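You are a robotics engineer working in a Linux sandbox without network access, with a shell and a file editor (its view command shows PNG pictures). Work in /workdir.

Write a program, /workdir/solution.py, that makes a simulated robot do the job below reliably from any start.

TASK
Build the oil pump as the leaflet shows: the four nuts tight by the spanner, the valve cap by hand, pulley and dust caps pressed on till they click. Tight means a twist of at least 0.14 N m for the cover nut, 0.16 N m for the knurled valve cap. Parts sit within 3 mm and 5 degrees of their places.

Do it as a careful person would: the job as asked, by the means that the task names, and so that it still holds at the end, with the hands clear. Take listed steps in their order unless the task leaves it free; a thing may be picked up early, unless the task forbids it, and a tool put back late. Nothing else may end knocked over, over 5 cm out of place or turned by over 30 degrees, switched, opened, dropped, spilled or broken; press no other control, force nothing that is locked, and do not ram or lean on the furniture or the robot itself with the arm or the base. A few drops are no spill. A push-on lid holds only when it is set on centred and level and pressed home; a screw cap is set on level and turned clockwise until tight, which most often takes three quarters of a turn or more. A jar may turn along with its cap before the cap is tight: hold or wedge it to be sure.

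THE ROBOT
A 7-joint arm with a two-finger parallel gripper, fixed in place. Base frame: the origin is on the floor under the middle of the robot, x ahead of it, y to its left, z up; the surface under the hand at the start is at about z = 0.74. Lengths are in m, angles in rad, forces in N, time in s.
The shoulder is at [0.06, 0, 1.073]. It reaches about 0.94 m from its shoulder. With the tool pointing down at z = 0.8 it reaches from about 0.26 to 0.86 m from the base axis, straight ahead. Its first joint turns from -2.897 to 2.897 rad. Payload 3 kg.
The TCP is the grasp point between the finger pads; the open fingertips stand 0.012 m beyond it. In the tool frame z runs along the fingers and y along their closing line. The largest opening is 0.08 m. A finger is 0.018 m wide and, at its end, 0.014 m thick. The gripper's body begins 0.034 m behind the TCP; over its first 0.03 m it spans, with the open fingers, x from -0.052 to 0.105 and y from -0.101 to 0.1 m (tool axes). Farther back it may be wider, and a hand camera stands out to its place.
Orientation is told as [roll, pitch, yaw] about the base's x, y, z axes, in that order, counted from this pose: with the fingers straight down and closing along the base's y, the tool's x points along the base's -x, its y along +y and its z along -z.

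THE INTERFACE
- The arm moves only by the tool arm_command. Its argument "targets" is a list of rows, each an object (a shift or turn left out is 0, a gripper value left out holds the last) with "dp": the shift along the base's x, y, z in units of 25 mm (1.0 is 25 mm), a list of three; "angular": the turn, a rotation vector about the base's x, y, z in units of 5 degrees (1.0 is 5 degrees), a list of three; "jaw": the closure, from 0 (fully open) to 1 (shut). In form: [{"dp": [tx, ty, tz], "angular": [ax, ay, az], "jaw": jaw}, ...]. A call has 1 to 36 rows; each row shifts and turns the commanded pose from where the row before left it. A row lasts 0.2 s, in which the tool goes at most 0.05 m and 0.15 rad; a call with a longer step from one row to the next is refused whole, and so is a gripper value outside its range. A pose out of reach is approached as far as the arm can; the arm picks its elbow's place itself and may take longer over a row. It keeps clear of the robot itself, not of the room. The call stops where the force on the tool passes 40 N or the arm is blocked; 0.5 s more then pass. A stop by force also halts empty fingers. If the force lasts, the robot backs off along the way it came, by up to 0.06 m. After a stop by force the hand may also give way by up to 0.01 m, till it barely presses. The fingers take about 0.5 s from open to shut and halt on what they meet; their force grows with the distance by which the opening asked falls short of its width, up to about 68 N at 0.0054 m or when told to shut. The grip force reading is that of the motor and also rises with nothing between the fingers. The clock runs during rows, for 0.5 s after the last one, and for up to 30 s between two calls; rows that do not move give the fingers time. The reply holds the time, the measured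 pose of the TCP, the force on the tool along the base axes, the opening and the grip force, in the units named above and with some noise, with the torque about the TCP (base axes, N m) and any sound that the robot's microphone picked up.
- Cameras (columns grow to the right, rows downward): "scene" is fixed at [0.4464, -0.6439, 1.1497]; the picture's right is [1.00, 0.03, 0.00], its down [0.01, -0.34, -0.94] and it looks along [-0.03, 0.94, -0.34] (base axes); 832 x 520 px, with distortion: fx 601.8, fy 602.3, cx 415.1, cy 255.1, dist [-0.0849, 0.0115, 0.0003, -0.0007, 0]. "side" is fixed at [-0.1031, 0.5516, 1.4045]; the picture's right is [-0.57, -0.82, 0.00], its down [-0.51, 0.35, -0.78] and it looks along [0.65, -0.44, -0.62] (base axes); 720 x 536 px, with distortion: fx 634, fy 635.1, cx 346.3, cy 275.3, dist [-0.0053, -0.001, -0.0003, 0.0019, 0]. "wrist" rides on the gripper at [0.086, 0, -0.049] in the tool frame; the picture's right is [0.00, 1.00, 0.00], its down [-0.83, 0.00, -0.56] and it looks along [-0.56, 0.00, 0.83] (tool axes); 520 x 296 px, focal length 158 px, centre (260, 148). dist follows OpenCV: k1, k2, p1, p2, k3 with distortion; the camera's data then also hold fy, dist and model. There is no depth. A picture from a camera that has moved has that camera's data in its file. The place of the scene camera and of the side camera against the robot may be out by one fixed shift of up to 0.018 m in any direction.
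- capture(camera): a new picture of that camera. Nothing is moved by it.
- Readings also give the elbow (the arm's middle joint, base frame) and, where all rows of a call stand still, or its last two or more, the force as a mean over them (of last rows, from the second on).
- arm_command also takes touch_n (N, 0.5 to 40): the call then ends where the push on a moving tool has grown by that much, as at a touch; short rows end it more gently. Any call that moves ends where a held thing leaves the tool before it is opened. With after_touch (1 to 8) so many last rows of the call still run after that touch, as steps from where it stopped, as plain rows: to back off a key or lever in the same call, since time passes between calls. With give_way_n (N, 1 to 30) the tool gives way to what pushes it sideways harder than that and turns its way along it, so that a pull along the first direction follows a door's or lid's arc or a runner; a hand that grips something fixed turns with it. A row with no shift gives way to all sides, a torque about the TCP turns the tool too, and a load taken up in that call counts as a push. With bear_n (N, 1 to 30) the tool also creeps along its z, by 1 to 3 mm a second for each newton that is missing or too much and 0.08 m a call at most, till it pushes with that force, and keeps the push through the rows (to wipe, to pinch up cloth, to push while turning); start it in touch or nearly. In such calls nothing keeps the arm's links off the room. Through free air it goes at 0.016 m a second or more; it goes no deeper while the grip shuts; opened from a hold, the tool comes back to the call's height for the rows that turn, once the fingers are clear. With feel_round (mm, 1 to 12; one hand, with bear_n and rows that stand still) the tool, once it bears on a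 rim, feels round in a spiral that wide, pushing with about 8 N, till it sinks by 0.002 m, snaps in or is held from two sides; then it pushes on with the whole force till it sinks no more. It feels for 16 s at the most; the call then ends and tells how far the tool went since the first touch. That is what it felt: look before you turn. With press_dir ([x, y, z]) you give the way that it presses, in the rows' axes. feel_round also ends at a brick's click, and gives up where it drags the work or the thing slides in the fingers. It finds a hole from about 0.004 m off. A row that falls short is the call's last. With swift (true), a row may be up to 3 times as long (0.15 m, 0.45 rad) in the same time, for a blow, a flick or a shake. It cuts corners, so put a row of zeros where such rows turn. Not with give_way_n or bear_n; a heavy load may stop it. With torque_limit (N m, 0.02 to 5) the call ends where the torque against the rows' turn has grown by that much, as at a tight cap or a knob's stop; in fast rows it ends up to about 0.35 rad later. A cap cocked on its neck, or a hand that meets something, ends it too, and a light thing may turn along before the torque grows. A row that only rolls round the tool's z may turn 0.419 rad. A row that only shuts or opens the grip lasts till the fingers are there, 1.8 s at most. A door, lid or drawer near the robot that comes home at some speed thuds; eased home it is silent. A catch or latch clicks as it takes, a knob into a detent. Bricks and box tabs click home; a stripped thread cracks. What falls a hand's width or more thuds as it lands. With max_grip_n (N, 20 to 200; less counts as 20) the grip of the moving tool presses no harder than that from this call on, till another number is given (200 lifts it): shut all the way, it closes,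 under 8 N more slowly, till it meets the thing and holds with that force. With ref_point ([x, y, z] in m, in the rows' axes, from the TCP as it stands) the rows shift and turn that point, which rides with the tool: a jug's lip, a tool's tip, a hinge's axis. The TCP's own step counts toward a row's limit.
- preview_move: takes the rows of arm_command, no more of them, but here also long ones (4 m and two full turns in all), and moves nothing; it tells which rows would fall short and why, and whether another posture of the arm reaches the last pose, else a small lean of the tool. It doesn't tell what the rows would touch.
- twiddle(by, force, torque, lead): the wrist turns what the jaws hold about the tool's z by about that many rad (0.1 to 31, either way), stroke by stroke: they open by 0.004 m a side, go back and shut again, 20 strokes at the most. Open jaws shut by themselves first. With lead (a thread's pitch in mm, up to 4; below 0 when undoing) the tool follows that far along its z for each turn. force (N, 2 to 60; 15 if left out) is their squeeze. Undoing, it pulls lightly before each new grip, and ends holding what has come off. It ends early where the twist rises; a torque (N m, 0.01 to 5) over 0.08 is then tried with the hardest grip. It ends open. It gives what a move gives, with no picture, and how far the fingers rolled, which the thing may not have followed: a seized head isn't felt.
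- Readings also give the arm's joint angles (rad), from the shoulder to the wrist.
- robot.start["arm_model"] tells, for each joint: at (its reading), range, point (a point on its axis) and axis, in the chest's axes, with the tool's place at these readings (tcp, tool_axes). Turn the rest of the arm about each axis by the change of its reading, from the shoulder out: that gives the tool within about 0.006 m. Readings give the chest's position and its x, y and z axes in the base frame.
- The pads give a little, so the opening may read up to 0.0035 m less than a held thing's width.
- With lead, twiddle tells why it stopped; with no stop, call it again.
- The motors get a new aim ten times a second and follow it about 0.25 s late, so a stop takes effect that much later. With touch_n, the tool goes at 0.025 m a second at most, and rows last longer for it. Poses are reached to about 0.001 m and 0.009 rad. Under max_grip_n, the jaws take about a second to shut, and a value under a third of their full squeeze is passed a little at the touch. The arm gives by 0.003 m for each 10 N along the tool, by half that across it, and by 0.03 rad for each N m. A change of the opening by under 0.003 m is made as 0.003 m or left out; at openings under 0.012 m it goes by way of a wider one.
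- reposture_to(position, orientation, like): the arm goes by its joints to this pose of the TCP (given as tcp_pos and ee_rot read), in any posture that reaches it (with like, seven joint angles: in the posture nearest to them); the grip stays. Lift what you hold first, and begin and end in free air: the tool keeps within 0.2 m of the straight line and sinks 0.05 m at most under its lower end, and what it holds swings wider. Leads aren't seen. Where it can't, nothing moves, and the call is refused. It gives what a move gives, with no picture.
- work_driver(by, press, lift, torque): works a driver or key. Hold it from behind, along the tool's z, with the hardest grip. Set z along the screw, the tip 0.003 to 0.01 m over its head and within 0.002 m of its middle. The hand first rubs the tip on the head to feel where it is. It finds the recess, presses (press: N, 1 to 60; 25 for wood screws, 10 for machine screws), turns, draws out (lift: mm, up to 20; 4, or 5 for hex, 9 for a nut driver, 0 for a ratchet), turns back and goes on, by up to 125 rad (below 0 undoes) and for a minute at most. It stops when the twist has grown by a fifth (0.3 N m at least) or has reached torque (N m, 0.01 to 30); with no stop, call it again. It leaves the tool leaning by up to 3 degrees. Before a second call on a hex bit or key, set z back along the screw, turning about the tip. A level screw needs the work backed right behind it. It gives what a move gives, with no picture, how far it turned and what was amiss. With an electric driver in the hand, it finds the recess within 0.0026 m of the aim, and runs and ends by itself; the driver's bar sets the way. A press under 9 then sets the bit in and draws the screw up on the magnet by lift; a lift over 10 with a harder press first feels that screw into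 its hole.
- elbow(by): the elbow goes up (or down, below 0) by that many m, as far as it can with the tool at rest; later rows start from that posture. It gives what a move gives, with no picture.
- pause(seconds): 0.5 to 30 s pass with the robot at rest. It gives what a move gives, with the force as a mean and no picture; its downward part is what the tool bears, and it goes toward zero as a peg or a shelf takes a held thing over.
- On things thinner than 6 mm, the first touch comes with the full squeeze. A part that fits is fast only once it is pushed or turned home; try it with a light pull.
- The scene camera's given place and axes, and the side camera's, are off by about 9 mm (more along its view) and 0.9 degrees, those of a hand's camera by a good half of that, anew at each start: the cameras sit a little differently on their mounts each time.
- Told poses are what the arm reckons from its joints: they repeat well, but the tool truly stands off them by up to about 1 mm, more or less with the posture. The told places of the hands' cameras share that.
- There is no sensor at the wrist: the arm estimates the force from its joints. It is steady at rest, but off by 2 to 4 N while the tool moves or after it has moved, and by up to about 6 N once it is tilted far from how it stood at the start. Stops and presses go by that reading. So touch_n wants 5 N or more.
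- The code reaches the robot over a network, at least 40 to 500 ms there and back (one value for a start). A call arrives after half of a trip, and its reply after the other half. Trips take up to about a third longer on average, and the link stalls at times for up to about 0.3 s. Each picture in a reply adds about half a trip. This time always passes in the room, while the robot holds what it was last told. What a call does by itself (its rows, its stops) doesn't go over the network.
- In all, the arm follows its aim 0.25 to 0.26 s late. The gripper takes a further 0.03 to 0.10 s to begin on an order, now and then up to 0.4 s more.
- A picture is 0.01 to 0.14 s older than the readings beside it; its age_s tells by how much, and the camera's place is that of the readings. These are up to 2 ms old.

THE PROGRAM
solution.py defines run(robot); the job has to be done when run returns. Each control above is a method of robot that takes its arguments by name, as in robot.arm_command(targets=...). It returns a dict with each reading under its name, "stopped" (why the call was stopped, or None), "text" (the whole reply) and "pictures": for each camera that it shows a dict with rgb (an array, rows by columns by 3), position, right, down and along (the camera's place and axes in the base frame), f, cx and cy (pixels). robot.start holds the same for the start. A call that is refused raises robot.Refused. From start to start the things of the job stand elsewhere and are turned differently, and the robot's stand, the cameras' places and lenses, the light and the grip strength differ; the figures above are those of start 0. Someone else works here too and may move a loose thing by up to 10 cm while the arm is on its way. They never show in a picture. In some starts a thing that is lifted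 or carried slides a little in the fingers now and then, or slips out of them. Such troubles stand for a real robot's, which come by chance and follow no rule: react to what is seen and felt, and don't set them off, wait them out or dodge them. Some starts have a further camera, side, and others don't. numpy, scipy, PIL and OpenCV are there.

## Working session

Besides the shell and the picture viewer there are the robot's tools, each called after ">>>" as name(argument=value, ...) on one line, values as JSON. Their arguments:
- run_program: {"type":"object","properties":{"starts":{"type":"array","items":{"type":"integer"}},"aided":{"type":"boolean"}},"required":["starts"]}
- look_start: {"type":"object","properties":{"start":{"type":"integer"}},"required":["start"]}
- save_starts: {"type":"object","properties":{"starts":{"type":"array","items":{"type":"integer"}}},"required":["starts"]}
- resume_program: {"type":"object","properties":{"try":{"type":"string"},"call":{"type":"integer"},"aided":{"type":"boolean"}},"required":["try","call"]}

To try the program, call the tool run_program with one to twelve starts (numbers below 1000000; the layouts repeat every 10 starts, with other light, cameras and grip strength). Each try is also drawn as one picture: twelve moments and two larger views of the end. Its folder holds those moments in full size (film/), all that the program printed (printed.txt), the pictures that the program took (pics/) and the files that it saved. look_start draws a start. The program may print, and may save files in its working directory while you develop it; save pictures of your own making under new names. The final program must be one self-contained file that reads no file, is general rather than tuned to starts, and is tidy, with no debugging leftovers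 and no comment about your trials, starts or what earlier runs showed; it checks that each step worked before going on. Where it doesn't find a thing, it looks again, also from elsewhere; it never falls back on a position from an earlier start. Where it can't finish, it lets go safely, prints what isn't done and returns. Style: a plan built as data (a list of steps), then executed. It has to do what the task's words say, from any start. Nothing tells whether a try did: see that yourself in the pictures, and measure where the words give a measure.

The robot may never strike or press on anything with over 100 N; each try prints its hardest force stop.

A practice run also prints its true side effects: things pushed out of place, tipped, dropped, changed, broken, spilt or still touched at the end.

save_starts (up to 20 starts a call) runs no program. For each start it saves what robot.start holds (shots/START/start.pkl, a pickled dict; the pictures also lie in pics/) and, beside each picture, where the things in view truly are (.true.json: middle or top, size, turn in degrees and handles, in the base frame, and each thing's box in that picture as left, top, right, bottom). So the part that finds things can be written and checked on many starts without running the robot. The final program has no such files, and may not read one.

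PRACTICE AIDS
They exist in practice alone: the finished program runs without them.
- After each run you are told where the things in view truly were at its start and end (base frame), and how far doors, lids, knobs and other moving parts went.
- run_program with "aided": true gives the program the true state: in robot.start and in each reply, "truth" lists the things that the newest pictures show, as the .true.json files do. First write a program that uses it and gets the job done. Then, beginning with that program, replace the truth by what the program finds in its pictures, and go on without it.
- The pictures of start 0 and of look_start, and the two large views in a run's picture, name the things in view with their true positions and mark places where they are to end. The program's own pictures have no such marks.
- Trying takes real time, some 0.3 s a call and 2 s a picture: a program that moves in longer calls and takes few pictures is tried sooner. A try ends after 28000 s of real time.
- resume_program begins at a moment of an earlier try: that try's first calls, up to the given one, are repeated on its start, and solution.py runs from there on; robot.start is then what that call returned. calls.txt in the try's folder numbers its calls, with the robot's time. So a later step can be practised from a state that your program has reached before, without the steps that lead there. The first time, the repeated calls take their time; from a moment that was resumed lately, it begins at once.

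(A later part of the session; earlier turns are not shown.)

```bash
cd /workdir && ls && wc -l src/* && cat src/a_geometry.py src/b_shapes.py
```

```text
dev
pics
runs
shots
solution.py
src
start0
v
   70 src/a_geometry.py
  189 src/b_shapes.py
  281 src/c_eye.py
  132 src/d_arm.py
  122 src/e_bench.py
   98 src/f_grips.py
  215 src/g_hand.py
  298 src/h_job.py
   47 src/i_plan.py
 1452 total
"""Builds the oil pump with the wrist camera as the only eye.

Lengths are in mm and angles in rad. Poses are 4 x 4 matrices in the base frame. The hand frame
sits at the TCP with z up the fingers, y along their closing line and the camera on its -x side.
The pump frame sits on the bench under the gear bores, +x toward the valve, the ports at -y.
"""
from dataclasses import dataclass, field

import cv2
import numpy as np
from scipy.spatial.transform import Rotation

BENCH = 740.0
SHOULDER = np.array([60.0, 0.0, 1073.0])
rad = np.radians


class Trouble(Exception):
    """A step did not come out as it should."""


# ---------------------------------------------------------------- poses

def frame(x=0.0, y=0.0, z=0.0, yaw=0.0):
    c, s = np.cos(yaw), np.sin(yaw)
    return np.array([[c, -s, 0, x], [s, c, 0, y], [0, 0, 1, z], [0, 0, 0, 1.0]])


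def turned(x=0.0, y=0.0, z=0.0):
    pose = np.eye(4)
    pose[:3, :3] = Rotation.from_rotvec([x, y, z]).as_matrix()
    return pose


def inverse(pose):
    out = np.eye(4)
    out[:3, :3] = pose[:3, :3].T
    out[:3, 3] = -pose[:3, 3] @ pose[:3, :3]
    return out


def carry(pose, points):
    return np.asarray(points, float) @ pose[:3, :3].T + pose[:3, 3]


def wrap(angle, period=2 * np.pi):
    return (angle + period / 2) % period - period / 2


def yaw_of(pose):
    return np.arctan2(pose[1, 0] - pose[0, 1], pose[0, 0] + pose[1, 1])


def tilt_of(pose):
    return np.arccos(np.clip(pose[2, 2], -1, 1))


def turn_between(a, b):
    return Rotation.from_matrix(b[:3, :3] @ a[:3, :3].T).as_rotvec()


def apart(a, b):
    """Level distance between two poses."""
    return np.hypot(*(a[:2, 3] - b[:2, 3]))


def at_height(pose, z):
    return frame(z=z - pose[2, 3]) @ pose


# ---------------------------------------------------------------- what the things look like

def span(a, b, spacing):
    return np.linspace(a, b, int(np.ceil(abs(b - a) / spacing)) + 1)


def grid(xs, ys, zs):
    return np.stack(np.meshgrid(xs, ys, zs), -1).reshape(-1, 3)


def ring(r, z, x=0.0, y=0.0, arc=(0, 360)):
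    """Points on a level circle, each with its tangent."""
    span = rad(arc[1] - arc[0])
    n = int(np.clip(span * r / 2.2, 2 * span, 5 * span))
    a = rad(arc[0]) + (np.arange(n) + 0.5) * span / n
    return np.c_[x + r * np.cos(a), y + r * np.sin(a), np.full(n, z), -np.sin(a), np.cos(a), 0 * a]


def line(a, b, z, spacing=5.0):
    a, b = np.array(a, float), np.array(b, float)
    length = np.linalg.norm(b - a)
    n = max(1, round(length / spacing))
    points = a + (b - a) * (np.arange(n)[:, None] + 0.5) / n
    return np.c_[points, np.full(n, z), np.tile(np.r_[(b - a) / length, 0], (n, 1))]


def rectangle(hx, hy, corner, z, x=0.0, y=0.0, spacing=5.0):
    ax, ay = hx - corner, hy - corner
    return np.vstack([line((x - ax, y + s * hy), (x + ax, y + s * hy), z, spacing) for s in (-1, 1)]
                     + [line((x + s * hx, y - ay), (x + s * hx, y + ay), z, spacing) for s in (-1, 1)])


def moved(pose, edges):
    return np.c_[carry(pose, edges[:, :3]), edges[:, 3:] @ pose[:3, :3].T]


def around(edges, count):
    return np.vstack([moved(frame(yaw=k * 2 * np.pi / count), edges) for k in range(count)])


def box(x, y, z0, z1, hx, hy, corner=0.0):
    return x, y, z0, z1, hx, hy, corner


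def rod(r, z0, z1, x=0.0, y=0.0):
    return box(x, y, z0, z1, r, r, r)


@dataclass(eq=False)
class Shape:
    """A kind of thing, standing upright on its origin."""
    name: str
    solids: list                # upright boxes with rounded corners
    edges: list                 # edges that show in a picture
    paint: list                 # (colour, points that have it)
    period: float = 0.0         # the turn after which it looks the same; 0 if it is round
    usual: float = 0.85         # how well its edges and colours match in a plain view
    perch: float = 0.0          # its height over a board where it has a hole or rests there

    def __post_init__(self):
        self.solids = np.array(self.solids, float)
        self.edges = np.vstack(self.edges)
        self.height = self.solids[:, 3].max()
        x, y, _, _, hx, hy, corner = self.solids.T
        self.radius = (np.hypot(abs(x) + hx - corner, abs(y) + hy - corner) + corner).max()
        self.rims = np.vstack([(ring(r, z, x, y) if r == hx else rectangle(hx, hy, 0, z, x, y))[:, :3]
                               for x, y, z0, z1, hx, hy, r in self.solids for z in (z0, z1)])

    def outline(self, eye):
        """The edges, with the sides and feet of the round middle parts as they show from an eye."""
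        edges, distance = [self.edges], np.hypot(*eye[:2])
        for x, y, z0, z1, hx, _, r in self.solids:
            if x == y == 0 and r == hx and distance > r + 0.3 * abs(eye[2] - z1):
                z = span(z0 + 2, z1 - 2, 3)
                for a in np.arctan2(eye[1], eye[0]) + np.arccos(r / distance) * np.array([-1, 1]):
                    edges.append(np.c_[np.outer(z * 0 + r, [np.cos(a), np.sin(a)]), z, 0 * z, 0 * z, z * 0 + 1])
                edges.append(ring(r, z0 + 0.5))
        return np.vstack(edges)


@dataclass(eq=False)
class Thing:
    shape: Shape
    pose: np.ndarray
    score: float = 0.0

    @property
    def middle(self):
        return carry(self.pose, [0, 0, self.shape.height / 2])

    def gap(self, points):
        """How far points are from the thing, below zero inside. Heights are surer, so they count threefold."""
        p = carry(inverse(self.pose), points).astype(np.float32)
        nearest = np.full(p.shape[:-1], np.inf, np.float32)
        for x, y, z0, z1, hx, hy, corner in self.shape.solids.tolist():
            dx, dy = abs(p[..., 0] - x) - (hx - corner), abs(p[..., 1] - y) - (hy - corner)
            level = np.hypot(np.maximum(dx, 0), np.maximum(dy, 0)) + np.minimum(np.maximum(dx, dy), 0) - corner
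            nearest = np.minimum(nearest, np.maximum(level, 3 * np.maximum(z0 - p[..., 2], p[..., 2] - z1)))
        return nearest


def gaps(points, things, most=10.0):
    """The gap from each point to the bench or the nearest of the things, up to a limit."""
    nearest = np.minimum(3 * (points[..., 2] - BENCH), most)
    low, high = points.reshape(-1, 3).min(0, initial=np.inf), points.reshape(-1, 3).max(0, initial=-np.inf)
    for thing in things:
        rims = carry(thing.pose, thing.shape.rims)
        near, far = rims.min(0) - most, rims.max(0) + most
        if (near < high).all() and (far > low).all():
            close = ((points > near) & (points < far)).all(-1)
            nearest[close] = np.minimum(nearest[close], thing.gap(points[close]))
    return nearest


AREA = (15, -10, 410, 220)      # middle and half size of the bench's part that is searched, in the pump frame
PLATE_TOP, BOARD_TOP = 10, 14
LEAFLET_LEAN = rad(25)
STUDS = [(42, 19), (-42, -19), (-42, 19), (42, -19)]
VALVE = (81.7, 0)
PORTS = [(22, -50.2), (-22, -50.2)]


def flange(z):
    return ([rectangle(54, 29, 9, z)] + [ring(4.7, z, x, y) for x, y in STUDS]
            + [ring(4.4, z, x) for x in (-42, 42)])


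def pocket(z):
    return [ring(18.1, z, 15, arc=(-120, 120)), ring(18.1, z, -15, arc=(60, 300))]


def gear(name, top, end):
    tooth = [line((13, s * 2), (17.4, s * 0.9), 32.7, 2.2) for s in (-1, 1)]
    tooth += [ring(12, 32.7, arc=(0, 30)), ring(17.6, 32.7, arc=(-15, 15))]
    return Shape(name, [rod(6, 0, top), rod(17, 13, 32.5)], [around(np.vstack(tooth), 12), ring(end, top - 1)],
                 [('grey', ring(9.5, 33)), ('grey', ring(2, top))], rad(30), 0.42, -10)


def board(name, hx, hy):
    return Shape(name, [box(0, 0, 0, 14, hx, hy, 4)], [rectangle(hx, hy, 8, 14, spacing=12)],
                 [('wood', rectangle(hx - 7, hy - 7, 0, 14, spacing=40))], np.pi)


PUMP = Shape(
    'pump',
    [box(14, -10, 0, 10, 100, 62, 6), box(0, 0, 10, 40, 54, 29, 8), box(0, -45, 10, 22, 37.8, 17),
     box(62, 0, 10, 32, 12, 10), rod(14, 10, 44, *VALVE), rod(9.5, 44, 53, *VALVE)]
    + [rod(4, 40, 83, *p) for p in STUDS] + [rod(9.5, 22, 29, *p) for p in PORTS] + [rod(6, 29, 38, *p) for p in PORTS]
    + [rod(7.5, 10, 16, x, y) for x in (-74, 102) for y in (-60, 40)],
    [rectangle(100, 62, 8, 10, 14, -10, 8), rectangle(54, 29.1, 9, 40), ring(6.65, 53, *VALVE), ring(9.4, 53, *VALVE),
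     line((-37, -61.8), (37, -61.8), 22)] + [line((x, -61), (x, -33), 22) for x in (-37.8, 37.8)]
    + [ring(9.1, 40, x) for x in (-15, 15)] + [ring(4.05, 40, x) for x in (-42, 42)]
    + [ring(3.75, 38, *p) for p in PORTS] + [ring(2.95, 83, *p) for p in STUDS],
    [('blue', rectangle(7, 9, 0, 22, 0, -48)), ('grey', rectangle(30, 19, 0, 40, spacing=15))], 2 * np.pi, 0.75)
WIDE_BOARD = board('wide board', 115, 160)
NARROW_BOARD = board('narrow board', 100, 160)
LEAFLET = Shape('leaflet', [box(0, 40, 0, 300, 600, 40)], [line((-200, 0), (200, 0), 0, 12)],
                [('paper', line((-200, 6), (200, 6), 0, 40))], 2 * np.pi)
BUSH = Shape('bush', [rod(9, 0, 18)], [ring(9, 16.9), ring(6.5, 17.3)], [('bronze', ring(7.7, 18))])
DOWEL = Shape('dowel', [rod(4, 0, 42)], [ring(3.9, 41)], [('grey', ring(1.5, 42))], usual=0.73, perch=-10)
CHAMBER = Shape('chamber', [box(0, 0, 0, 20, 54, 29, 8)], flange(20) + pocket(20),
                [('grey', rectangle(30, 24, 22, 20))], np.pi)
LONG_GEAR = gear('long gear', 78, 5)
SHORT_GEAR = gear('short gear', 46, 6)
GASKET = Shape('gasket', [box(0, 0, 0, 2, 54, 29, 8)], flange(1.7) + pocket(1.7),
               [('copper', rectangle(30, 24, 22, 2))], np.pi, perch=12)
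COVER = Shape('cover', [box(0, 0, 0, 12, 54, 29, 8), rod(14, 12, 21, -15), rod(11.7, 12, 17.5, 15)],
              flange(12) + [ring(14, 21, -15), ring(11.3, 21, -15), ring(11.7, 16, 15)],
              [('blue', rectangle(30, 24, 22, 12))], 2 * np.pi)
NUT = Shape('nut', [rod(7.2, 0, 11)], [around(line((6.5, -3), (6.5, 3), 10.6, 2), 6), ring(4, 11)],
            [('grey', ring(5.4, 11))], rad(60), 0.72)
PISTON = Shape('piston', [rod(6, 0, 16)], [ring(5.9, 14.7)], [('grey', ring(3, 16))], usual=0.74)
SPRING = Shape('spring', [rod(6, 0, 23)], [ring(5.8, 22), ring(3.5, 22.7)], [('green', ring(4.7, 23))], usual=0.72)
VALVE_CAP = Shape('valve cap', [rod(13.4, 0, 17)], [ring(12.6, 16.6)], [('brass', ring(8, 17))], usual=0.68)
SEAL = Shape('seal', [rod(11, 0, 10)], [ring(11, 9.2), ring(6.4, 9.5)], [('black', ring(8.7, 10))], usual=0.7)
PULLEY = Shape('pulley', [rod(22, 0, 16)], [ring(22, 15.6), ring(5.1, 16)], [('grey', ring(14, 16))])
DUST_CAP = Shape('dust cap', [rod(9, 0, 14.5)], [ring(9, 13.8)], [('red', ring(5, 14.5))], usual=0.9)

# The spanner's origin is under the middle of its shank, its open jaw at +x.
JAW = frame(62.85, 2.45, 4, rad(15))
SPANNER = Shape(
    'spanner', [box(-14, 0, 2, 6, 66, 6.5), rod(10.3, 0, 8.7, -88), rod(14.9, 1.5, 6.5, 61.3, 2)],
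    [ring(7.24, 8.7, -88), ring(10.24, 8.7, -88, arc=(45, 315)),
     ring(14.85, 6.5, 61.3, 1.98, (55, 140)), ring(14.85, 6.5, 61.3, 1.98, (-135, -25))]
    + [line((-74, s * 5.9), (44, s * 7.1), 5) for s in (-1, 1)]
    + [moved(JAW, line((-3, s * 6.8), (9, s * 6.8), 2.5, 2)) for s in (-1, 1)],
    [('grey', line((-70, 0), (50, 0), 6, 10))], 2 * np.pi, perch=10)
```

```bash
cd /workdir && cat src/c_eye.py src/d_arm.py
```

```text
# ---------------------------------------------------------------- seeing

MOUNT = frame(-86, 0, 49) @ turned(y=-np.arcsin(0.5623)) @ frame(yaw=np.pi / 2) @ turned(x=np.pi)

# Each colour as the logs of red/green, blue/green and green, and the spread of each.
COLOURS = {
    'grey': ((0.0, 0.0, 0.0), (0.2, 0.22, 9)),
    'paper': ((0.0, 0.0, 1.0), (0.25, 0.25, 0.6)),
    'black': ((0.0, -0.05, -3.0), (0.4, 0.4, 0.7)),
    'wood': ((0.55, -0.8, 0.0), (0.2, 0.3, 9)),
    'blue': ((-1.7, 1.2, 0.0), (1.0, 0.5, 9)),
    'copper': ((1.2, -1.1, 0.0), (0.35, 0.5, 9)),
    'bronze': ((0.78, -1.15, 0.0), (0.35, 0.5, 9)),
    'brass': ((0.45, -1.7, 0.0), (0.25, 0.55, 9)),
    'red': ((2.7, -0.25, 0.0), (0.9, 0.5, 9)),
    'green': ((-1.4, -0.95, 0.0), (0.5, 0.35, 9)),
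}
OPPONENT = np.array([[0.2, 0.2, 0.2], [1, -1, 0], [0, -1, 1]], np.float32)


def likeness(colour, rgb):
    """How much linear RGB values look like a colour, from 0 to 1."""
    mean, spread = np.array(COLOURS[colour], np.float32)
    logs = np.log(np.maximum(rgb, 0) + 0.01) @ np.array([[1, 0, 0], [-1, -1, 1], [0, 1, 0]], np.float32)
    return 1 / (1 + ((((logs - mean) / spread) ** 2).sum(-1) / 2) ** 2)


def edge_field(rgb):
    """Edge direction as a complex number of twice its angle, near 1 in size at any clear edge."""
    image = cv2.transform(rgb, OPPONENT)
    gx, gy = cv2.Sobel(image, -1, 1, 0, scale=1 / 8), cv2.Sobel(image, -1, 0, 1, scale=1 / 8)
    add = np.ones((1, 3), np.float32)
    xx, yy, xy = (cv2.transform(product, add) for product in (gx * gx, gy * gy, gx * gy))
    floor = (0.03 * cv2.blur(rgb[..., 1], (5, 5)) + 0.004) ** 2
    return (yy - xx - 2j * xy) / (xx + yy + floor)


def finger_blocks(width):
    """Corners of convex blocks that make up the two fingers."""
    outlines = [[(0, -12), (14.5, -12), (14.5, 5.5), (0, 5.5)], [(8, 5.5), (15.5, 5.5), (26, 21), (17, 21)],
                [(11, 21), (26, 21), (26, 34), (11, 34)]]
    return [np.array([(x, side * (width / 2 + y), z) for x in (-9, 9) for y, z in outline])
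            for side in (-1, 1) for outline in outlines]


def in_line(eye, points, things):
    """Which points have none of the things between them and the eye."""
    ray = eye - points
    ray /= np.linalg.norm(ray, axis=1, keepdims=True)
    marks = points[:, None] + ray[:, None] * np.r_[2.5:12:1.5, 12:90:3][:, None]
    return (gaps(marks, things, 0.0) > -0.4).all(1)


@dataclass(eq=False)
class Eye:
    """The wrist camera: its place on the hand and its response to a grey thing."""
    mount: np.ndarray = field(default_factory=MOUNT.copy)
    white: np.ndarray = field(default_factory=lambda: np.ones(3, np.float32))


class View:
    """One picture with the hand's pose at the time."""

    def __init__(self, eye, picture, hand, width):
        self.eye, self.hand, self.width = eye, hand, width
        self.lens = np.array([[picture['f'], 0, picture['cx'] - 0.5], [0, picture['f'], picture['cy'] - 0.5], [0, 0, 1]])
        self.raw = (picture['rgb'].astype(np.float32) / 128) ** 2.2
        self.develop()

    def develop(self):
        self.rgb = self.raw / self.eye.white
        self.image = cv2.transform(self.rgb, OPPONENT)
        self.field = edge_field(self.rgb)
        self.clear = np.zeros(self.raw.shape[:2], np.uint8)
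        self.clear[3:-3, 3:-3] = 1
        body = np.array([(x, y, 34) for x in (-20, 20) for y in (-100, 100)])
        for block in finger_blocks(self.width) + [body]:
            hull = cv2.convexHull(self.project(carry(self.hand, block)).round().astype(np.int32))
            cv2.fillConvexPoly(self.clear, hull, 0)
            cv2.polylines(self.clear, [hull], True, 0, 4)

    @property
    def camera(self):
        return self.hand @ self.eye.mount

    def project(self, points):
        p = carry(inverse(self.camera), points) @ self.lens.T
        return p[..., :2] / np.maximum(p[..., 2:], 1)

    def sees(self, points, others=()):
        """Which points are in the picture and not behind the fingers or the given things."""
        rows, columns = self.clear.shape
        u, v = np.clip(self.project(points).round(), 0, [columns - 1, rows - 1]).astype(int).T
        return (self.clear[v, u] > 0) & in_line(self.camera[:3, 3], points, others)

    def edges(self, thing, others=()):
        """The thing's visible edge points, their pixels and the edges' directions in the picture."""
        edges = moved(thing.pose, thing.shape.outline(carry(inverse(thing.pose), self.camera[:3, 3])))
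        edges = edges[self.sees(edges[:, :3], [thing, *others])]
        pixels = self.project(edges[:, :3])
        along = self.project(edges[:, :3] + 0.1 * edges[:, 3:]) - pixels
        return edges[:, :3], pixels, along / (np.linalg.norm(along, axis=1, keepdims=True) + 1e-9)

    def shows(self, thing, others):
        """Whether a thing is near enough and open enough to be judged."""
        x, y, z = self.camera[:3, 3] - thing.middle
        near = np.linalg.norm([x, y, z]) < 230 and np.hypot(x, y) < 1.4 * z
        return near and self.sees(carry(thing.pose, thing.shape.edges[:, :3]), others).mean() > 0.6

    def nearest_edge(self, pixels, along, reach):
        """How far across the strongest nearby edge lies from each pixel, and how much to trust it."""
        steps = np.arange(-reach - 1, reach + 1.01, 0.5)
        across = along[:, ::-1] * [-1, 1]
        profile = sum(sample(self.image, (pixels + k * along)[:, None] + across[:, None] * steps[:, None])
                      for k in (-0.7, 0, 0.7)) / 3
        slope = np.linalg.norm(profile[:, 2:] - profile[:, :-2], axis=-1)
        left, middle, right, steps = slope[:, :-2], slope[:, 1:-1], slope[:, 2:], steps[2:-2]
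        peak = np.where((middle > left) & (middle >= right), middle * np.exp(-0.5 * (steps / reach) ** 2), 0)
        best = np.arange(len(pixels)), peak.argmax(1)
        left, middle, right = left[best], middle[best], right[best]
        offset = steps[best[1]] + 0.25 * (left - right) / np.minimum(left - 2 * middle + right, -1e-9)
        contrast = middle / (profile[..., 0].mean(1) + 0.05)
        return np.where(peak[best] > 0, offset, 0), np.where(peak[best] > 0, np.clip(contrast * 6 - 0.2, 0, 1), 0)


def sample(image, pixels):
    pixels = pixels.astype(np.float32)
    return cv2.remap(image, pixels[..., 0], pixels[..., 1], cv2.INTER_CUBIC, borderMode=cv2.BORDER_REPLICATE)


def fit(views, thing, leeway, others=(), reaches=(3, 2, 1.5), axes=np.eye(4), mount_leeway=None):
    """Moves a thing, and the camera's mount if it has leeway, till its edges lie on those in the views.

    A leeway holds the likely error of the three shifts and the three turns.
    """
    spread = np.r_[leeway, np.zeros(6) if mount_leeway is None else mount_leeway]
    eye, total = views[0].eye, np.zeros(12)
    for reach in reaches:
        rows, misses, trusts = [], [], []
        for view in views:
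            points, pixels, along = view.edges(thing, others)
            if not len(points):
                continue
            miss, trust = view.nearest_edge(pixels, along, reach)
            across, p = along[:, ::-1] * [-1, 1], carry(inverse(view.camera), points)
            slope = np.c_[across, -(across * p[:, :2]).sum(1) / p[:, 2]] * view.lens[0, 0] / p[:, 2:]
            push = slope @ view.camera[:3, :3].T
            lever = np.cross(points - thing.pose[:3, 3], push)
            rows.append(np.c_[push @ axes[:3, :3], lever @ axes[:3, :3], -slope, -np.cross(p, slope)] * spread)
            misses.append(miss)
            trusts.append(trust)
        if not rows:
            break
        rows, misses, trusts = np.vstack(rows), np.concatenate(misses), np.concatenate(trusts)
        step = np.zeros(12)
        for _ in range(6):
            weight = trusts / (1 + ((misses - rows @ step) / (0.3 * reach)) ** 2) / 0.7 ** 2
            step = np.linalg.solve(rows.T @ (rows * weight[:, None]) + np.eye(12), rows.T @ (weight * misses) - total)
        total += step
        step *= spread
        place = thing.pose[:3, 3] + axes[:3, :3] @ step[:3]
        thing.pose = turned(*axes[:3, :3] @ step[3:6]) @ thing.pose
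        thing.pose[:3, 3] = place
        eye.mount = eye.mount @ frame(*step[6:9]) @ turned(*step[9:])
    thing.score = judge(views, thing, others)
    return thing


def best_fit(views, guesses, leeway, others=(), **options):
    """The best of the fits from the most promising guesses."""
    guesses = sorted(guesses, key=lambda thing: -judge(views, thing, others))[:6]
    return max((fit(views, thing, leeway, others, (4, 3, 2, 1.5), **options) for thing in guesses),
               key=lambda thing: thing.score)


def judge(views, thing, others=()):
    """How well the views bear out a thing by its edges and its colours, about 1 if it is there."""
    agreement, seen = 0.0, 0.0
    paint = np.zeros((len(thing.shape.paint), 2))
    for view in views:
        points, pixels, along = view.edges(thing, others)
        u, v = pixels.round().astype(int).T
        weight = (100 / np.linalg.norm(thing.pose[:3, 3] - view.camera[:3, 3])) ** 3
        agreement += weight * (view.field[v, u] * (along[:, 0] - 1j * along[:, 1]) ** 2).real.sum()
        seen += weight * len(points)
        for tally, (colour, points) in zip(paint, thing.shape.paint):
            points = carry(thing.pose, points[:, :3])
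            u, v = view.project(points[view.sees(points, [thing, *others])]).round().astype(int).T
            tally += weight * likeness(colour, view.rgb[v, u]).sum(), weight * len(u)
    if not seen:
        return 0.0
    colours = np.prod((paint[:, 0] + 1e-3) / (paint[:, 1] + 2e-3))
    return max(agreement / seen, 0) * np.sqrt(colours) / thing.shape.usual


def balance(views, pump):
    """Takes the pump's bare top for grey."""
    samples = []
    for view in views:
        points = carry(pump.pose, pump.shape.paint[1][1][:, :3])
        u, v = view.project(points[view.sees(points, [pump])]).round().astype(int).T
        samples.append(view.raw[v, u])
    samples = np.vstack(samples)
    samples = samples[samples.max(1) <= max(3.5, np.percentile(samples.max(1), 20))]
    grey = np.median(samples / samples[:, 1:2], 0) * np.median(samples[:, 1])
    views[0].eye.white = (grey / 0.6).astype(np.float32)
    for view in views:
        view.develop()


class Map:
    """A patch of the bench seen from straight above, at any height, merged from several views."""

    def __init__(self, views, centre, half_x, half_y, step, margin=130):
        self.views, self.step, self.layers = views, step, {}
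        self.pad = int(margin / step)
        self.size = np.array([2 * int(half / step) + 1 for half in (half_x, half_y)])
        self.corner = frame(*centre[:2, 3], 0, yaw_of(centre)) @ frame(*-(self.size // 2) * step)

    def layer(self, z):
        """Edge directions and colours as they would be if everything lay at height z."""
        z = round(z / self.step) * self.step
        if z not in self.layers:
            columns, rows = self.size + 2 * self.pad
            edges, rgb = np.zeros((rows, columns), np.complex64), np.zeros((rows, columns, 3), np.float32)
            total = np.full((rows, columns), 1e-3, np.float32)
            origin = self.corner @ frame(-self.pad * self.step, -self.pad * self.step, z)
            for view in self.views:
                eye = carry(inverse(origin), view.camera[:3, 3]) / self.step
                low = np.maximum(eye[:2] - 1.4 * eye[2], 0).astype(int)
                high = np.minimum(eye[:2] + 1.4 * eye[2], [columns, rows]).astype(int)
                if (high - low).min() < 8:
                    continue
                plane = inverse(view.camera) @ origin @ frame(*low * self.step)
                warp = view.lens @ (plane[:3, [0, 1, 3]] * [self.step, self.step, 1])
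                image, clear = (cv2.warpPerspective(source, warp, tuple((high - low).tolist()),
                                                    flags=cv2.INTER_LINEAR | cv2.WARP_INVERSE_MAP)
                                for source in (view.rgb, view.clear))
                patch = np.s_[low[1]:high[1], low[0]:high[0]]
                y, x = np.ogrid[patch]
                slant = ((x - eye[0]) ** 2 + (y - eye[1]) ** 2) / eye[2] ** 2
                weight = (clear * np.maximum(1 - slant / 1.96, 0) ** 2).astype(np.float32)
                edges[patch] += weight * edge_field(image)
                rgb[patch] += weight[..., None] * image
                total[patch] += weight
            self.layers[z] = {'edges': edges / total, 'rgb': rgb / total[..., None]}
        return self.layers[z]

    def shifted(self, name, x, y, z):
        layer = self.layer(z)
        if name not in layer:
            layer[name] = likeness(name, layer['rgb'])
        i, j = self.pad + round(y / self.step), self.pad + round(x / self.step)
        return layer[name][i:i + self.size[1], j:j + self.size[0]]

    def search(self, shape, poses, count):
        """The best places for a shape, held in any of the given poses about each point of the map."""
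        best, choice = np.zeros(self.size[::-1], np.float32), np.zeros(self.size[::-1], int)
        for k, pose in enumerate(poses):
            edges = moved(pose, shape.edges[::1 + len(shape.edges) // 100])
            score = sum(self.shifted('edges', x, y, z) * complex(tx, -ty) ** 2 for x, y, z, tx, ty, _ in edges.tolist())
            score = np.maximum(score.real, 0) / len(edges)
            for colour, points in shape.paint:
                points = carry(pose, points[::1 + len(points) // 8, :3]).tolist()
                score *= np.sqrt(sum(self.shifted(colour, *point) for point in points) / len(points))
            choice[score > best] = k
            best = np.maximum(best, score)
        found = []
        for _ in range(count):
            _, score, _, (j, i) = cv2.minMaxLoc(best)
            found.append(Thing(shape, self.corner @ frame(j * self.step, i * self.step) @ poses[choice[i, j]], score))
            cv2.circle(best, (j, i), int(min(shape.radius, 25) / self.step) + 1, 0, -1)
        return found


def stances(shape, heights, step):
    """Upright poses at the given heights, turned so finely that no edge moves by over a step."""
    count = int(np.ceil(shape.period * min(shape.radius, 70) / (2 * step))) or 1
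    return [frame(z=z, yaw=k * shape.period / count) for z in heights for k in range(count)]


# ---------------------------------------------------------------- moving

def bearing(pose):
    return np.arctan2(pose[1, 3] - SHOULDER[1], pose[0, 3] - SHOULDER[0])


def wrist(pose):
    """How far the last joint stands from the middle of its range."""
    return wrap(yaw_of(pose) - bearing(pose) - np.pi / 4)


def stretch(pose):
    """Distance from the shoulder to the wrist, which is 719 with the arm straight."""
    x, y, z = carry(inverse(pose), SHOULDER)
    return np.hypot(np.hypot(x, y) - 88, z - 207)


def within_reach(pose):
    """The pose, drawn toward the robot or pushed from it as far as is needed."""
    out = np.array([np.cos(bearing(pose)), np.sin(bearing(pose)), 0])
    while stretch(pose) > 690:
        pose = frame(*-5 * out) @ pose
    while np.hypot(*pose[:2, 3]) < 310:
        pose = frame(*5 * out) @ pose
    return pose


def between(a, b, step, turn):
    """Evenly spaced poses from a to b that turn the way the wrist can."""
    spin = wrist(b) - wrist(a) + wrap(bearing(b) - bearing(a))
    lean_a, lean_b = (turn_between(np.eye(4), frame(yaw=-yaw_of(pose)) @ pose) for pose in (a, b))
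    shift = b[:3, 3] - a[:3, 3]
    count = int(np.ceil(max(1, np.linalg.norm(shift) / step, np.hypot(spin, np.linalg.norm(lean_b - lean_a)) / turn)))
    return [frame(*a[:3, 3] + k * shift, yaw_of(a) + k * spin) @ turned(*lean_a + k * (lean_b - lean_a))
            for k in np.arange(1, count + 1) / count]


def strain(pose):
    """How awkward a pose is for the arm: 0 if it is easy, infinite if it is out of reach."""
    turn, reach, tilt = abs(wrist(pose)), stretch(pose), tilt_of(pose)
    if turn > rad(155) or reach > 712 or tilt > rad(56) or np.hypot(*pose[:2, 3]) < 270:
        return np.inf
    return 2 * (turn / rad(155)) ** 6 + max(reach - 690, 0) / 8 + (tilt / rad(24)) ** 2


class Arm:
    """Sends poses as rows and keeps track of the pose that the robot aims at."""

    def __init__(self, robot):
        self.robot, self.sounds = robot, []
        self.note(robot.start)
        self.aim = self.pose.copy()

    def note(self, reply):
        self.reply = reply
        self.pose = frame(*np.multiply(reply['tcp_pos'], 1000))
        self.pose[:3, :3] = Rotation.from_euler('xyz', reply['ee_rot']).as_matrix()
        self.width = reply['gripper_width'] * 1000
        self.force = np.array(reply.get('mean force', reply['contact_force']))
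        self.torque = np.array(reply['torque'])
        self.stopped = reply.get('stopped') or next((key for key in reply if key.startswith('out of reach')), '')
        if reply.get('heard'):
            self.sounds.append(str(reply['heard']))

    @property
    def height(self):
        return self.pose[2, 3]

    def go(self, *goals, width=None, step=45.0, turn=0.14, rest=0, loaded=False, **options):
        """Sets the fingers, goes through the goals and tells whether it got there without a stop."""
        path = [self.aim] * (1 if width is None else 2)
        for goal in goals:
            path += between(path[-1], goal, step, turn)
        path += [path[-1]] * rest
        rows = [{'dp': ((b[:3, 3] - a[:3, 3]) / 25).tolist(), 'angular': (turn_between(a, b) / rad(5)).tolist()}
                for a, b in zip(path, path[1:])]
        if width is not None:
            rows[0]['jaw'] = float(1 - min(width, 80) / 80)
        for first in range(0, len(rows), 36):
            self.note(self.robot.arm_command(targets=rows[first:first + 36], **options))
            if self.stopped:
                break
        self.aim = path[-1].copy()
        if self.stopped or 'bear_n' in options:
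            self.aim = self.pose.copy()
        elif not loaded:
            self.trust_reading()
        return not self.stopped

    def trust_reading(self):
        """The robot's own aim creeps under load, so ours is drawn toward the pose that it reads."""
        shift, turn = self.pose[:3, 3] - self.aim[:3, 3], turn_between(self.aim, self.pose)
        place = self.aim[:3, 3] + shift * max(0.3, 1 - 0.7 / (np.linalg.norm(shift) + 1e-9))
        self.aim = turned(*turn * max(0.3, 1 - 0.007 / (np.linalg.norm(turn) + 1e-9))) @ self.aim
        self.aim[:3, 3] = place

    def settle(self, goal, tolerance=0.3):
        """Gets rid of the last error in free air; each small hop frees the joints from their friction."""
        self.go(goal, step=15, rest=1)
        for _ in range(3):
            if apart(self.pose, goal) < tolerance and np.linalg.norm(turn_between(self.pose, goal)) < 0.007:
                return
            self.trust_reading()
            self.go(frame(z=6) @ goal, goal, rest=1)

    def rise(self, by, **options):
        return self.go(frame(z=by) @ self.aim, step=20, **options)

    def bear(self, force, rest=8, **options):
        self.go(rest=rest, bear_n=force, press_dir=[0, 0, -1], **options)
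        self.aim[2, 3] -= 0.3 * max(self.force[2], 0)

    def travel(self, goal, height, **options):
        """Goes up to a height, across and down to the goal, with a short rest at each corner."""
        height = max(height, self.aim[2, 3], goal[2, 3])
        corners = [at_height(pose, height) for pose in (self.aim, goal) if pose[2, 3] < height - 1]
        return self.go(*[corner for corner in corners for _ in range(2)], goal, rest=1, **options)

    def straighten(self):
        """Brings an elbow that has strayed back over the arm, so that the wrist has its whole range."""
        if abs(self.reply['joint angles'][2]) < 0.5:
            return
        self.go(at_height(self.aim, max(self.aim[2, 3], BENCH + 220)))
        try:
            self.note(self.robot.reposture_to(
                position=(self.aim[:3, 3] / 1000).tolist(),
                orientation=Rotation.from_matrix(self.aim[:3, :3]).as_euler('xyz').tolist(),
                like=[bearing(self.aim), 0.0, 0.0, 2.2, 0.0, 0.7, -wrist(self.aim) - np.pi / 4]))
        except self.robot.Refused:
            pass
```

```bash
cd /workdir && cat src/e_bench.py src/f_grips.py
```

```text
# ---------------------------------------------------------------- what is where

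HAND_BODY = np.vstack([
    grid(span(-18, 18, 6), span(-101, 101, 6), [34]),
    grid([-24, 24], span(-101, 101, 8), [55]), grid([-31, 31], span(-101, 101, 12), [90]),
    grid(span(26, 52, 7), span(-30, 30, 7), [46, 100]), grid(span(-107, -64, 7), span(-24, 24, 7), [36, 70]),
    ring(50, 130)[:, :3], ring(60, 250)[:, :3]])


def hand_points(width):
    """Points on the outside of the hand, with the fingers that far apart."""
    levels = [(-12, 0, 14.5), (-6, 0, 14.5), (0, 0, 14.5), (5.5, 0, 15.5), (11, 10, 19.5), (16, 13, 23), (21, 11, 26),
              (28, 11, 26)]
    return np.vstack([HAND_BODY] + [grid(span(-9, 9, 4.5), side * (width / 2 + span(inner, outer, 5)), [z])
                                    for z, inner, outer in levels for side in (-1, 1)])


def nearest_views(views, thing, count=8):
    return sorted(views, key=lambda view: apart(view.camera, thing.pose))[:count]


def refit(views, thing, others, up=0.0):
    """Fits a thing that may have shifted or turned a little on what it rests on."""
    if tilt_of(thing.pose) > 0.05:
        return fit(views, thing, (2, 2, 1, 0.1, 0.1, 0.1), others)
    return fit(views, thing, (2, 2, up, 0, 0, 0.1 if thing.shape.period else 0), others)


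class Bench:
    """The pump, the furniture round it, the parts that lie about and the parts that are built in."""

    def __init__(self, pump):
        self.pump = pump
        self.fixed, self.loose, self.built = [pump], [], []

    def besides(self, *things):
        return [other for other in self.fixed + self.loose + self.built if other not in things]

    def on_pump(self, x=0.0, y=0.0, z=0.0, degrees=0.0):
        return self.pump.pose @ frame(x, y, z, rad(degrees))

    def room(self, poses, points, *ignored):
        """For each pose, the least gap between the points that it carries and the things."""
        carried = np.array([carry(pose, points) for pose in poses], np.float32)
        return gaps(carried, self.besides(*ignored)).min(1)

    def floor(self, pose):
        """The height of whatever fixed thing is under a place."""
        heights = BENCH + np.arange(0.5, 50)
        solid = gaps(np.c_[np.tile(pose[:2, 3], (len(heights), 1)), heights], self.fixed) < 0
        return np.ceil(heights[solid].max()) if solid.any() else BENCH

    def effort(self, poses, points, *ignored):
        """For each pose of the hand, how tight and awkward it is."""
        effort = np.array([strain(pose) for pose in poses])
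        for part in np.array_split(np.flatnonzero(effort < np.inf), 1 + len(poses) // 300):
            if len(part):
                room = self.room([poses[k] for k in part], points, *ignored)
                effort[part] += np.where(room > 0.3, 6 / np.maximum(room, 0.3), np.inf)
        return effort

    def free_spots(self, thing):
        """Places on the bare bench with room all round, the best and nearest first."""
        spots = carry(self.pump.pose, grid(span(-140, 200, 15), span(-190, 160, 15), [0]))
        gap = np.min([other.gap(spots + [0, 0, max(other.pose[2, 3] - BENCH, 0) + 1]) for other in self.besides(thing)], 0)
        merit = np.minimum(gap - thing.shape.radius, 38) - np.linalg.norm(spots - thing.pose[:3, 3], axis=1) / 25
        return [frame(*spots[k]) for k in np.argsort(-merit)[:8]]

    def find_furniture(self, views):
        chart = Map(views, self.on_pump(15), 410, 260, 3.0, margin=220)
        poses = [frame(z=BENCH, yaw=rad(degrees)) for degrees in range(-25, 26)]
        for shape in (WIDE_BOARD, NARROW_BOARD, LEAFLET):
            thing = fit(views, chart.search(shape, poses, 1)[0], (5, 5, 0, 0, 0, 0.05))
            if thing.score < 0.4:
                raise Trouble(f'the {shape.name} is not to be seen')
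            if shape is LEAFLET:
                thing.pose = thing.pose @ turned(x=-LEAFLET_LEAN)
            self.fixed.append(thing)

    def stand(self, views, thing):
        """Fits a thing as standing upright on what is under it."""
        floor = self.floor(thing.pose)
        heights = [floor, floor + thing.shape.perch] if floor == BENCH + BOARD_TOP else [floor]
        height = min(heights, key=lambda z: abs(z - thing.pose[2, 3]))
        if abs(height - thing.pose[2, 3]) > 5:
            thing.score = 0.0
        else:
            thing.pose = at_height(thing.pose, height)
            refit(nearest_views(views, thing), thing, self.besides(thing))
        return thing

    def doubtful(self, views, things):
        """Those of the things that the views ought to show in their places, but do not."""
        found = []
        for thing in things:
            others = self.besides(thing)
            showing = [view for view in views if view.shows(thing, others)]
            if showing and judge(showing, thing, others) < 0.4:
                found.append(thing)
        return found

    def overlaps(self, thing):
        core = (carry(thing.pose, thing.shape.rims) * 2 + thing.middle) / 3
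        return gaps(np.vstack([core, thing.middle]), [self.pump] + self.loose + self.built).min() < -0.5

    def take_stock(self, views, centre, half_x, half_y, wanted):
        """Adds those of the wanted parts that stand upright in a patch of the bench."""
        charts = {step: Map(views, centre, half_x, half_y, step) for step in (1.0, 2.0)}
        found = []
        for shape in dict.fromkeys(wanted):
            chart = charts[2.0 if shape.radius > 30 else 1.0]
            for height in {0, PLATE_TOP, BOARD_TOP, BOARD_TOP + shape.perch}:
                for thing in chart.search(shape, stances(shape, [BENCH + height], chart.step), wanted.count(shape) + 4):
                    if thing.score > 0.15 and not self.overlaps(thing):
                        found.append(self.stand(views, thing))
        wanted = list(wanted)
        for thing in sorted(found, key=lambda thing: -thing.score - 0.1 * np.log(thing.shape.radius)):
            if thing.shape in wanted and thing.score > 0.55 and not self.overlaps(thing):
                wanted.remove(thing.shape)
                self.loose.append(thing)


# ---------------------------------------------------------------- how things are held

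ANY_TURN, ACROSS = range(0, 360, 15), range(0, 360, 180)


@dataclass(frozen=True)
class Grip:
    low: float                  # how far over the thing's foot the fingertips end
    top: float                  # where its sides end
    width: float
    force: float = 60.0
    turns: range = ANY_TURN     # the turns of the hand against the thing that give a sound hold, in degrees
    spare: float = 6.0          # how much wider the fingers open
    shifts: tuple = (0,)        # how far from its middle it may be held

    @property
    def opening(self):
        return self.width + self.spare

    def sound(self):
        """Grasps fit for building, each with a toll. A grasp is the hand's pose in the thing's frame."""
        lows = [self.low, self.low + 2.5] if self.top - self.low > 7.4 else [self.low]
        return [(0.5 * (low - self.low) + abs(shift) / 12,
                 frame(shift, 0, low + 12 * np.cos(tilt) + 9 * abs(np.sin(tilt))) @ turned(y=tilt))
                for tilt in rad([0, 12, -12, 22, -22, 30, -30]) for low in lows for shift in self.shifts]

    def rough(self):
        """Grasps that will do for a short way: near the top, slanted, with the pads' edges."""
        return [((x / 4.5) ** 2 + 6 / depth,
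                 frame(z=max(self.top - depth / 2, depth / 2 + 0.4)) @ turned(y=tilt) @ frame(x, 0, 12 - depth / 2))
                for tilt in rad(np.arange(-70, 71, 10)) for depth in (5, 8) for x in (0, -3.5, 3.5, -6.5, 6.5)]


PLATE = dict(turns=ACROSS, spare=10, shifts=(0, -15, 15))
GRIPS = {
    BUSH: Grip(10, 18, 18), DOWEL: Grip(27, 42, 8), LONG_GEAR: Grip(60, 78, 12), SHORT_GEAR: Grip(35, 46, 12),
    CHAMBER: Grip(4, 20, 58, 200, **PLATE), GASKET: Grip(-3, 2, 58, 20, **PLATE), COVER: Grip(2, 12, 58, 200, **PLATE),
    NUT: Grip(2.4, 11, 13, 40, range(30, 390, 60), 7), PISTON: Grip(9, 16, 12, 40), SPRING: Grip(15, 23, 12, 20),
    VALVE_CAP: Grip(3, 17, 26.8, 200), SEAL: Grip(4, 10, 22, 30), PULLEY: Grip(2.5, 16, 44, 200, spare=8),
    DUST_CAP: Grip(2.5, 14.5, 18, 30), SPANNER: Grip(-2, 6, 13.6, 200, range(1), 10)}


def stance(shape, grasp):
    """How a thing so held can be stood on a level top: upright, or leaning too little to fall over."""
    foot, points = shape.solids[0, 4], hand_points(GRIPS[shape].opening)
    for lean in span(0, 0.6 * np.arctan(2 * foot / shape.height), 0.07):
        pose = frame(z=foot * np.sin(lean)) @ turned(*lean * np.cross(grasp[:3, 2], [0, 0, 1]) / np.sin(tilt_of(grasp) + 1e-9))
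        if tilt_of(pose @ grasp) < rad(55) and carry(pose @ grasp, points)[:, 2].min() > 0.35:
            return pose
    return None


def rough_grasp(bench, thing):
    """The best grasp for getting a thing out of a corner or off its side."""
    shape, grip = thing.shape, GRIPS[thing.shape]
    turns = grip.turns if shape.radius > 30 else np.arange(0, 360, 7.5)
    if tilt_of(thing.pose) > 0.1 and shape.radius < 30:
        turns = np.degrees(np.arctan2(thing.pose[2, 1], thing.pose[2, 0])) + np.array([0, 180])
    stances_ = [(toll, grasp, stance(shape, grasp)) for toll, grasp in grip.rough()]
    options = [(toll + 6 * tilt_of(stood) + (min(abs(wrap(a - np.array(grip.turns), 360))) / 20) ** 2, frame(yaw=rad(a)) @ grasp)
               for toll, grasp, stood in stances_ if stood is not None for a in turns]
    tolls, grasps = zip(*options)
    efforts = bench.effort([thing.pose @ grasp for grasp in grasps], hand_points(grip.opening), thing) + tolls
    if efforts.min() == np.inf:
        raise Trouble(f'there is no room to take the {shape.name}')
    return grasps[efforts.argmin()]


def sound_grasp(bench, thing, step, goal):
    """The grasp that suits both ends of a step best and the thing's pose at the far end, or None."""
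    grip, least, best = GRIPS[thing.shape], 14.0, None
    points = hand_points(grip.opening)
    for toll, grasp in grip.sound() if tilt_of(thing.pose) < 0.1 else ():
        if toll + 2 * (tilt_of(grasp) / rad(24)) ** 2 + 1.2 > least:
            continue
        picks = bench.effort([thing.pose @ frame(yaw=rad(a)) @ grasp for a in grip.turns], points, thing)
        places = bench.effort([goal @ frame(yaw=rad(b)) @ grasp for b in ANY_TURN], points, thing)
        places = np.max([np.roll(places, k) for k in range(step.twist // 15 + 1)], axis=0)
        for a, pick in zip(grip.turns, picks):
            for b, place in zip(ANY_TURN, places):
                if (b - a) % step.period == 0 and pick < 6.5 and toll + pick + place < least:
                    least, best = toll + pick + place, (frame(yaw=rad(a)) @ grasp, goal @ frame(yaw=rad(b - a)))
    return best


@dataclass(frozen=True)
class Step:
    name: str
    action: callable
    shape: Shape = None
    place: tuple = (0, 0)
    seat: float = 0.0           # the height of the part's foot when it is home,
    entry: float = 0.0          # where it first meets the pump,
    release: float = 0.0        # and where the fingers let it go
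    period: int = 15            # the turn in degrees after which it fits again
    twist: int = 0              # how far it is turned before the fingers first open
```

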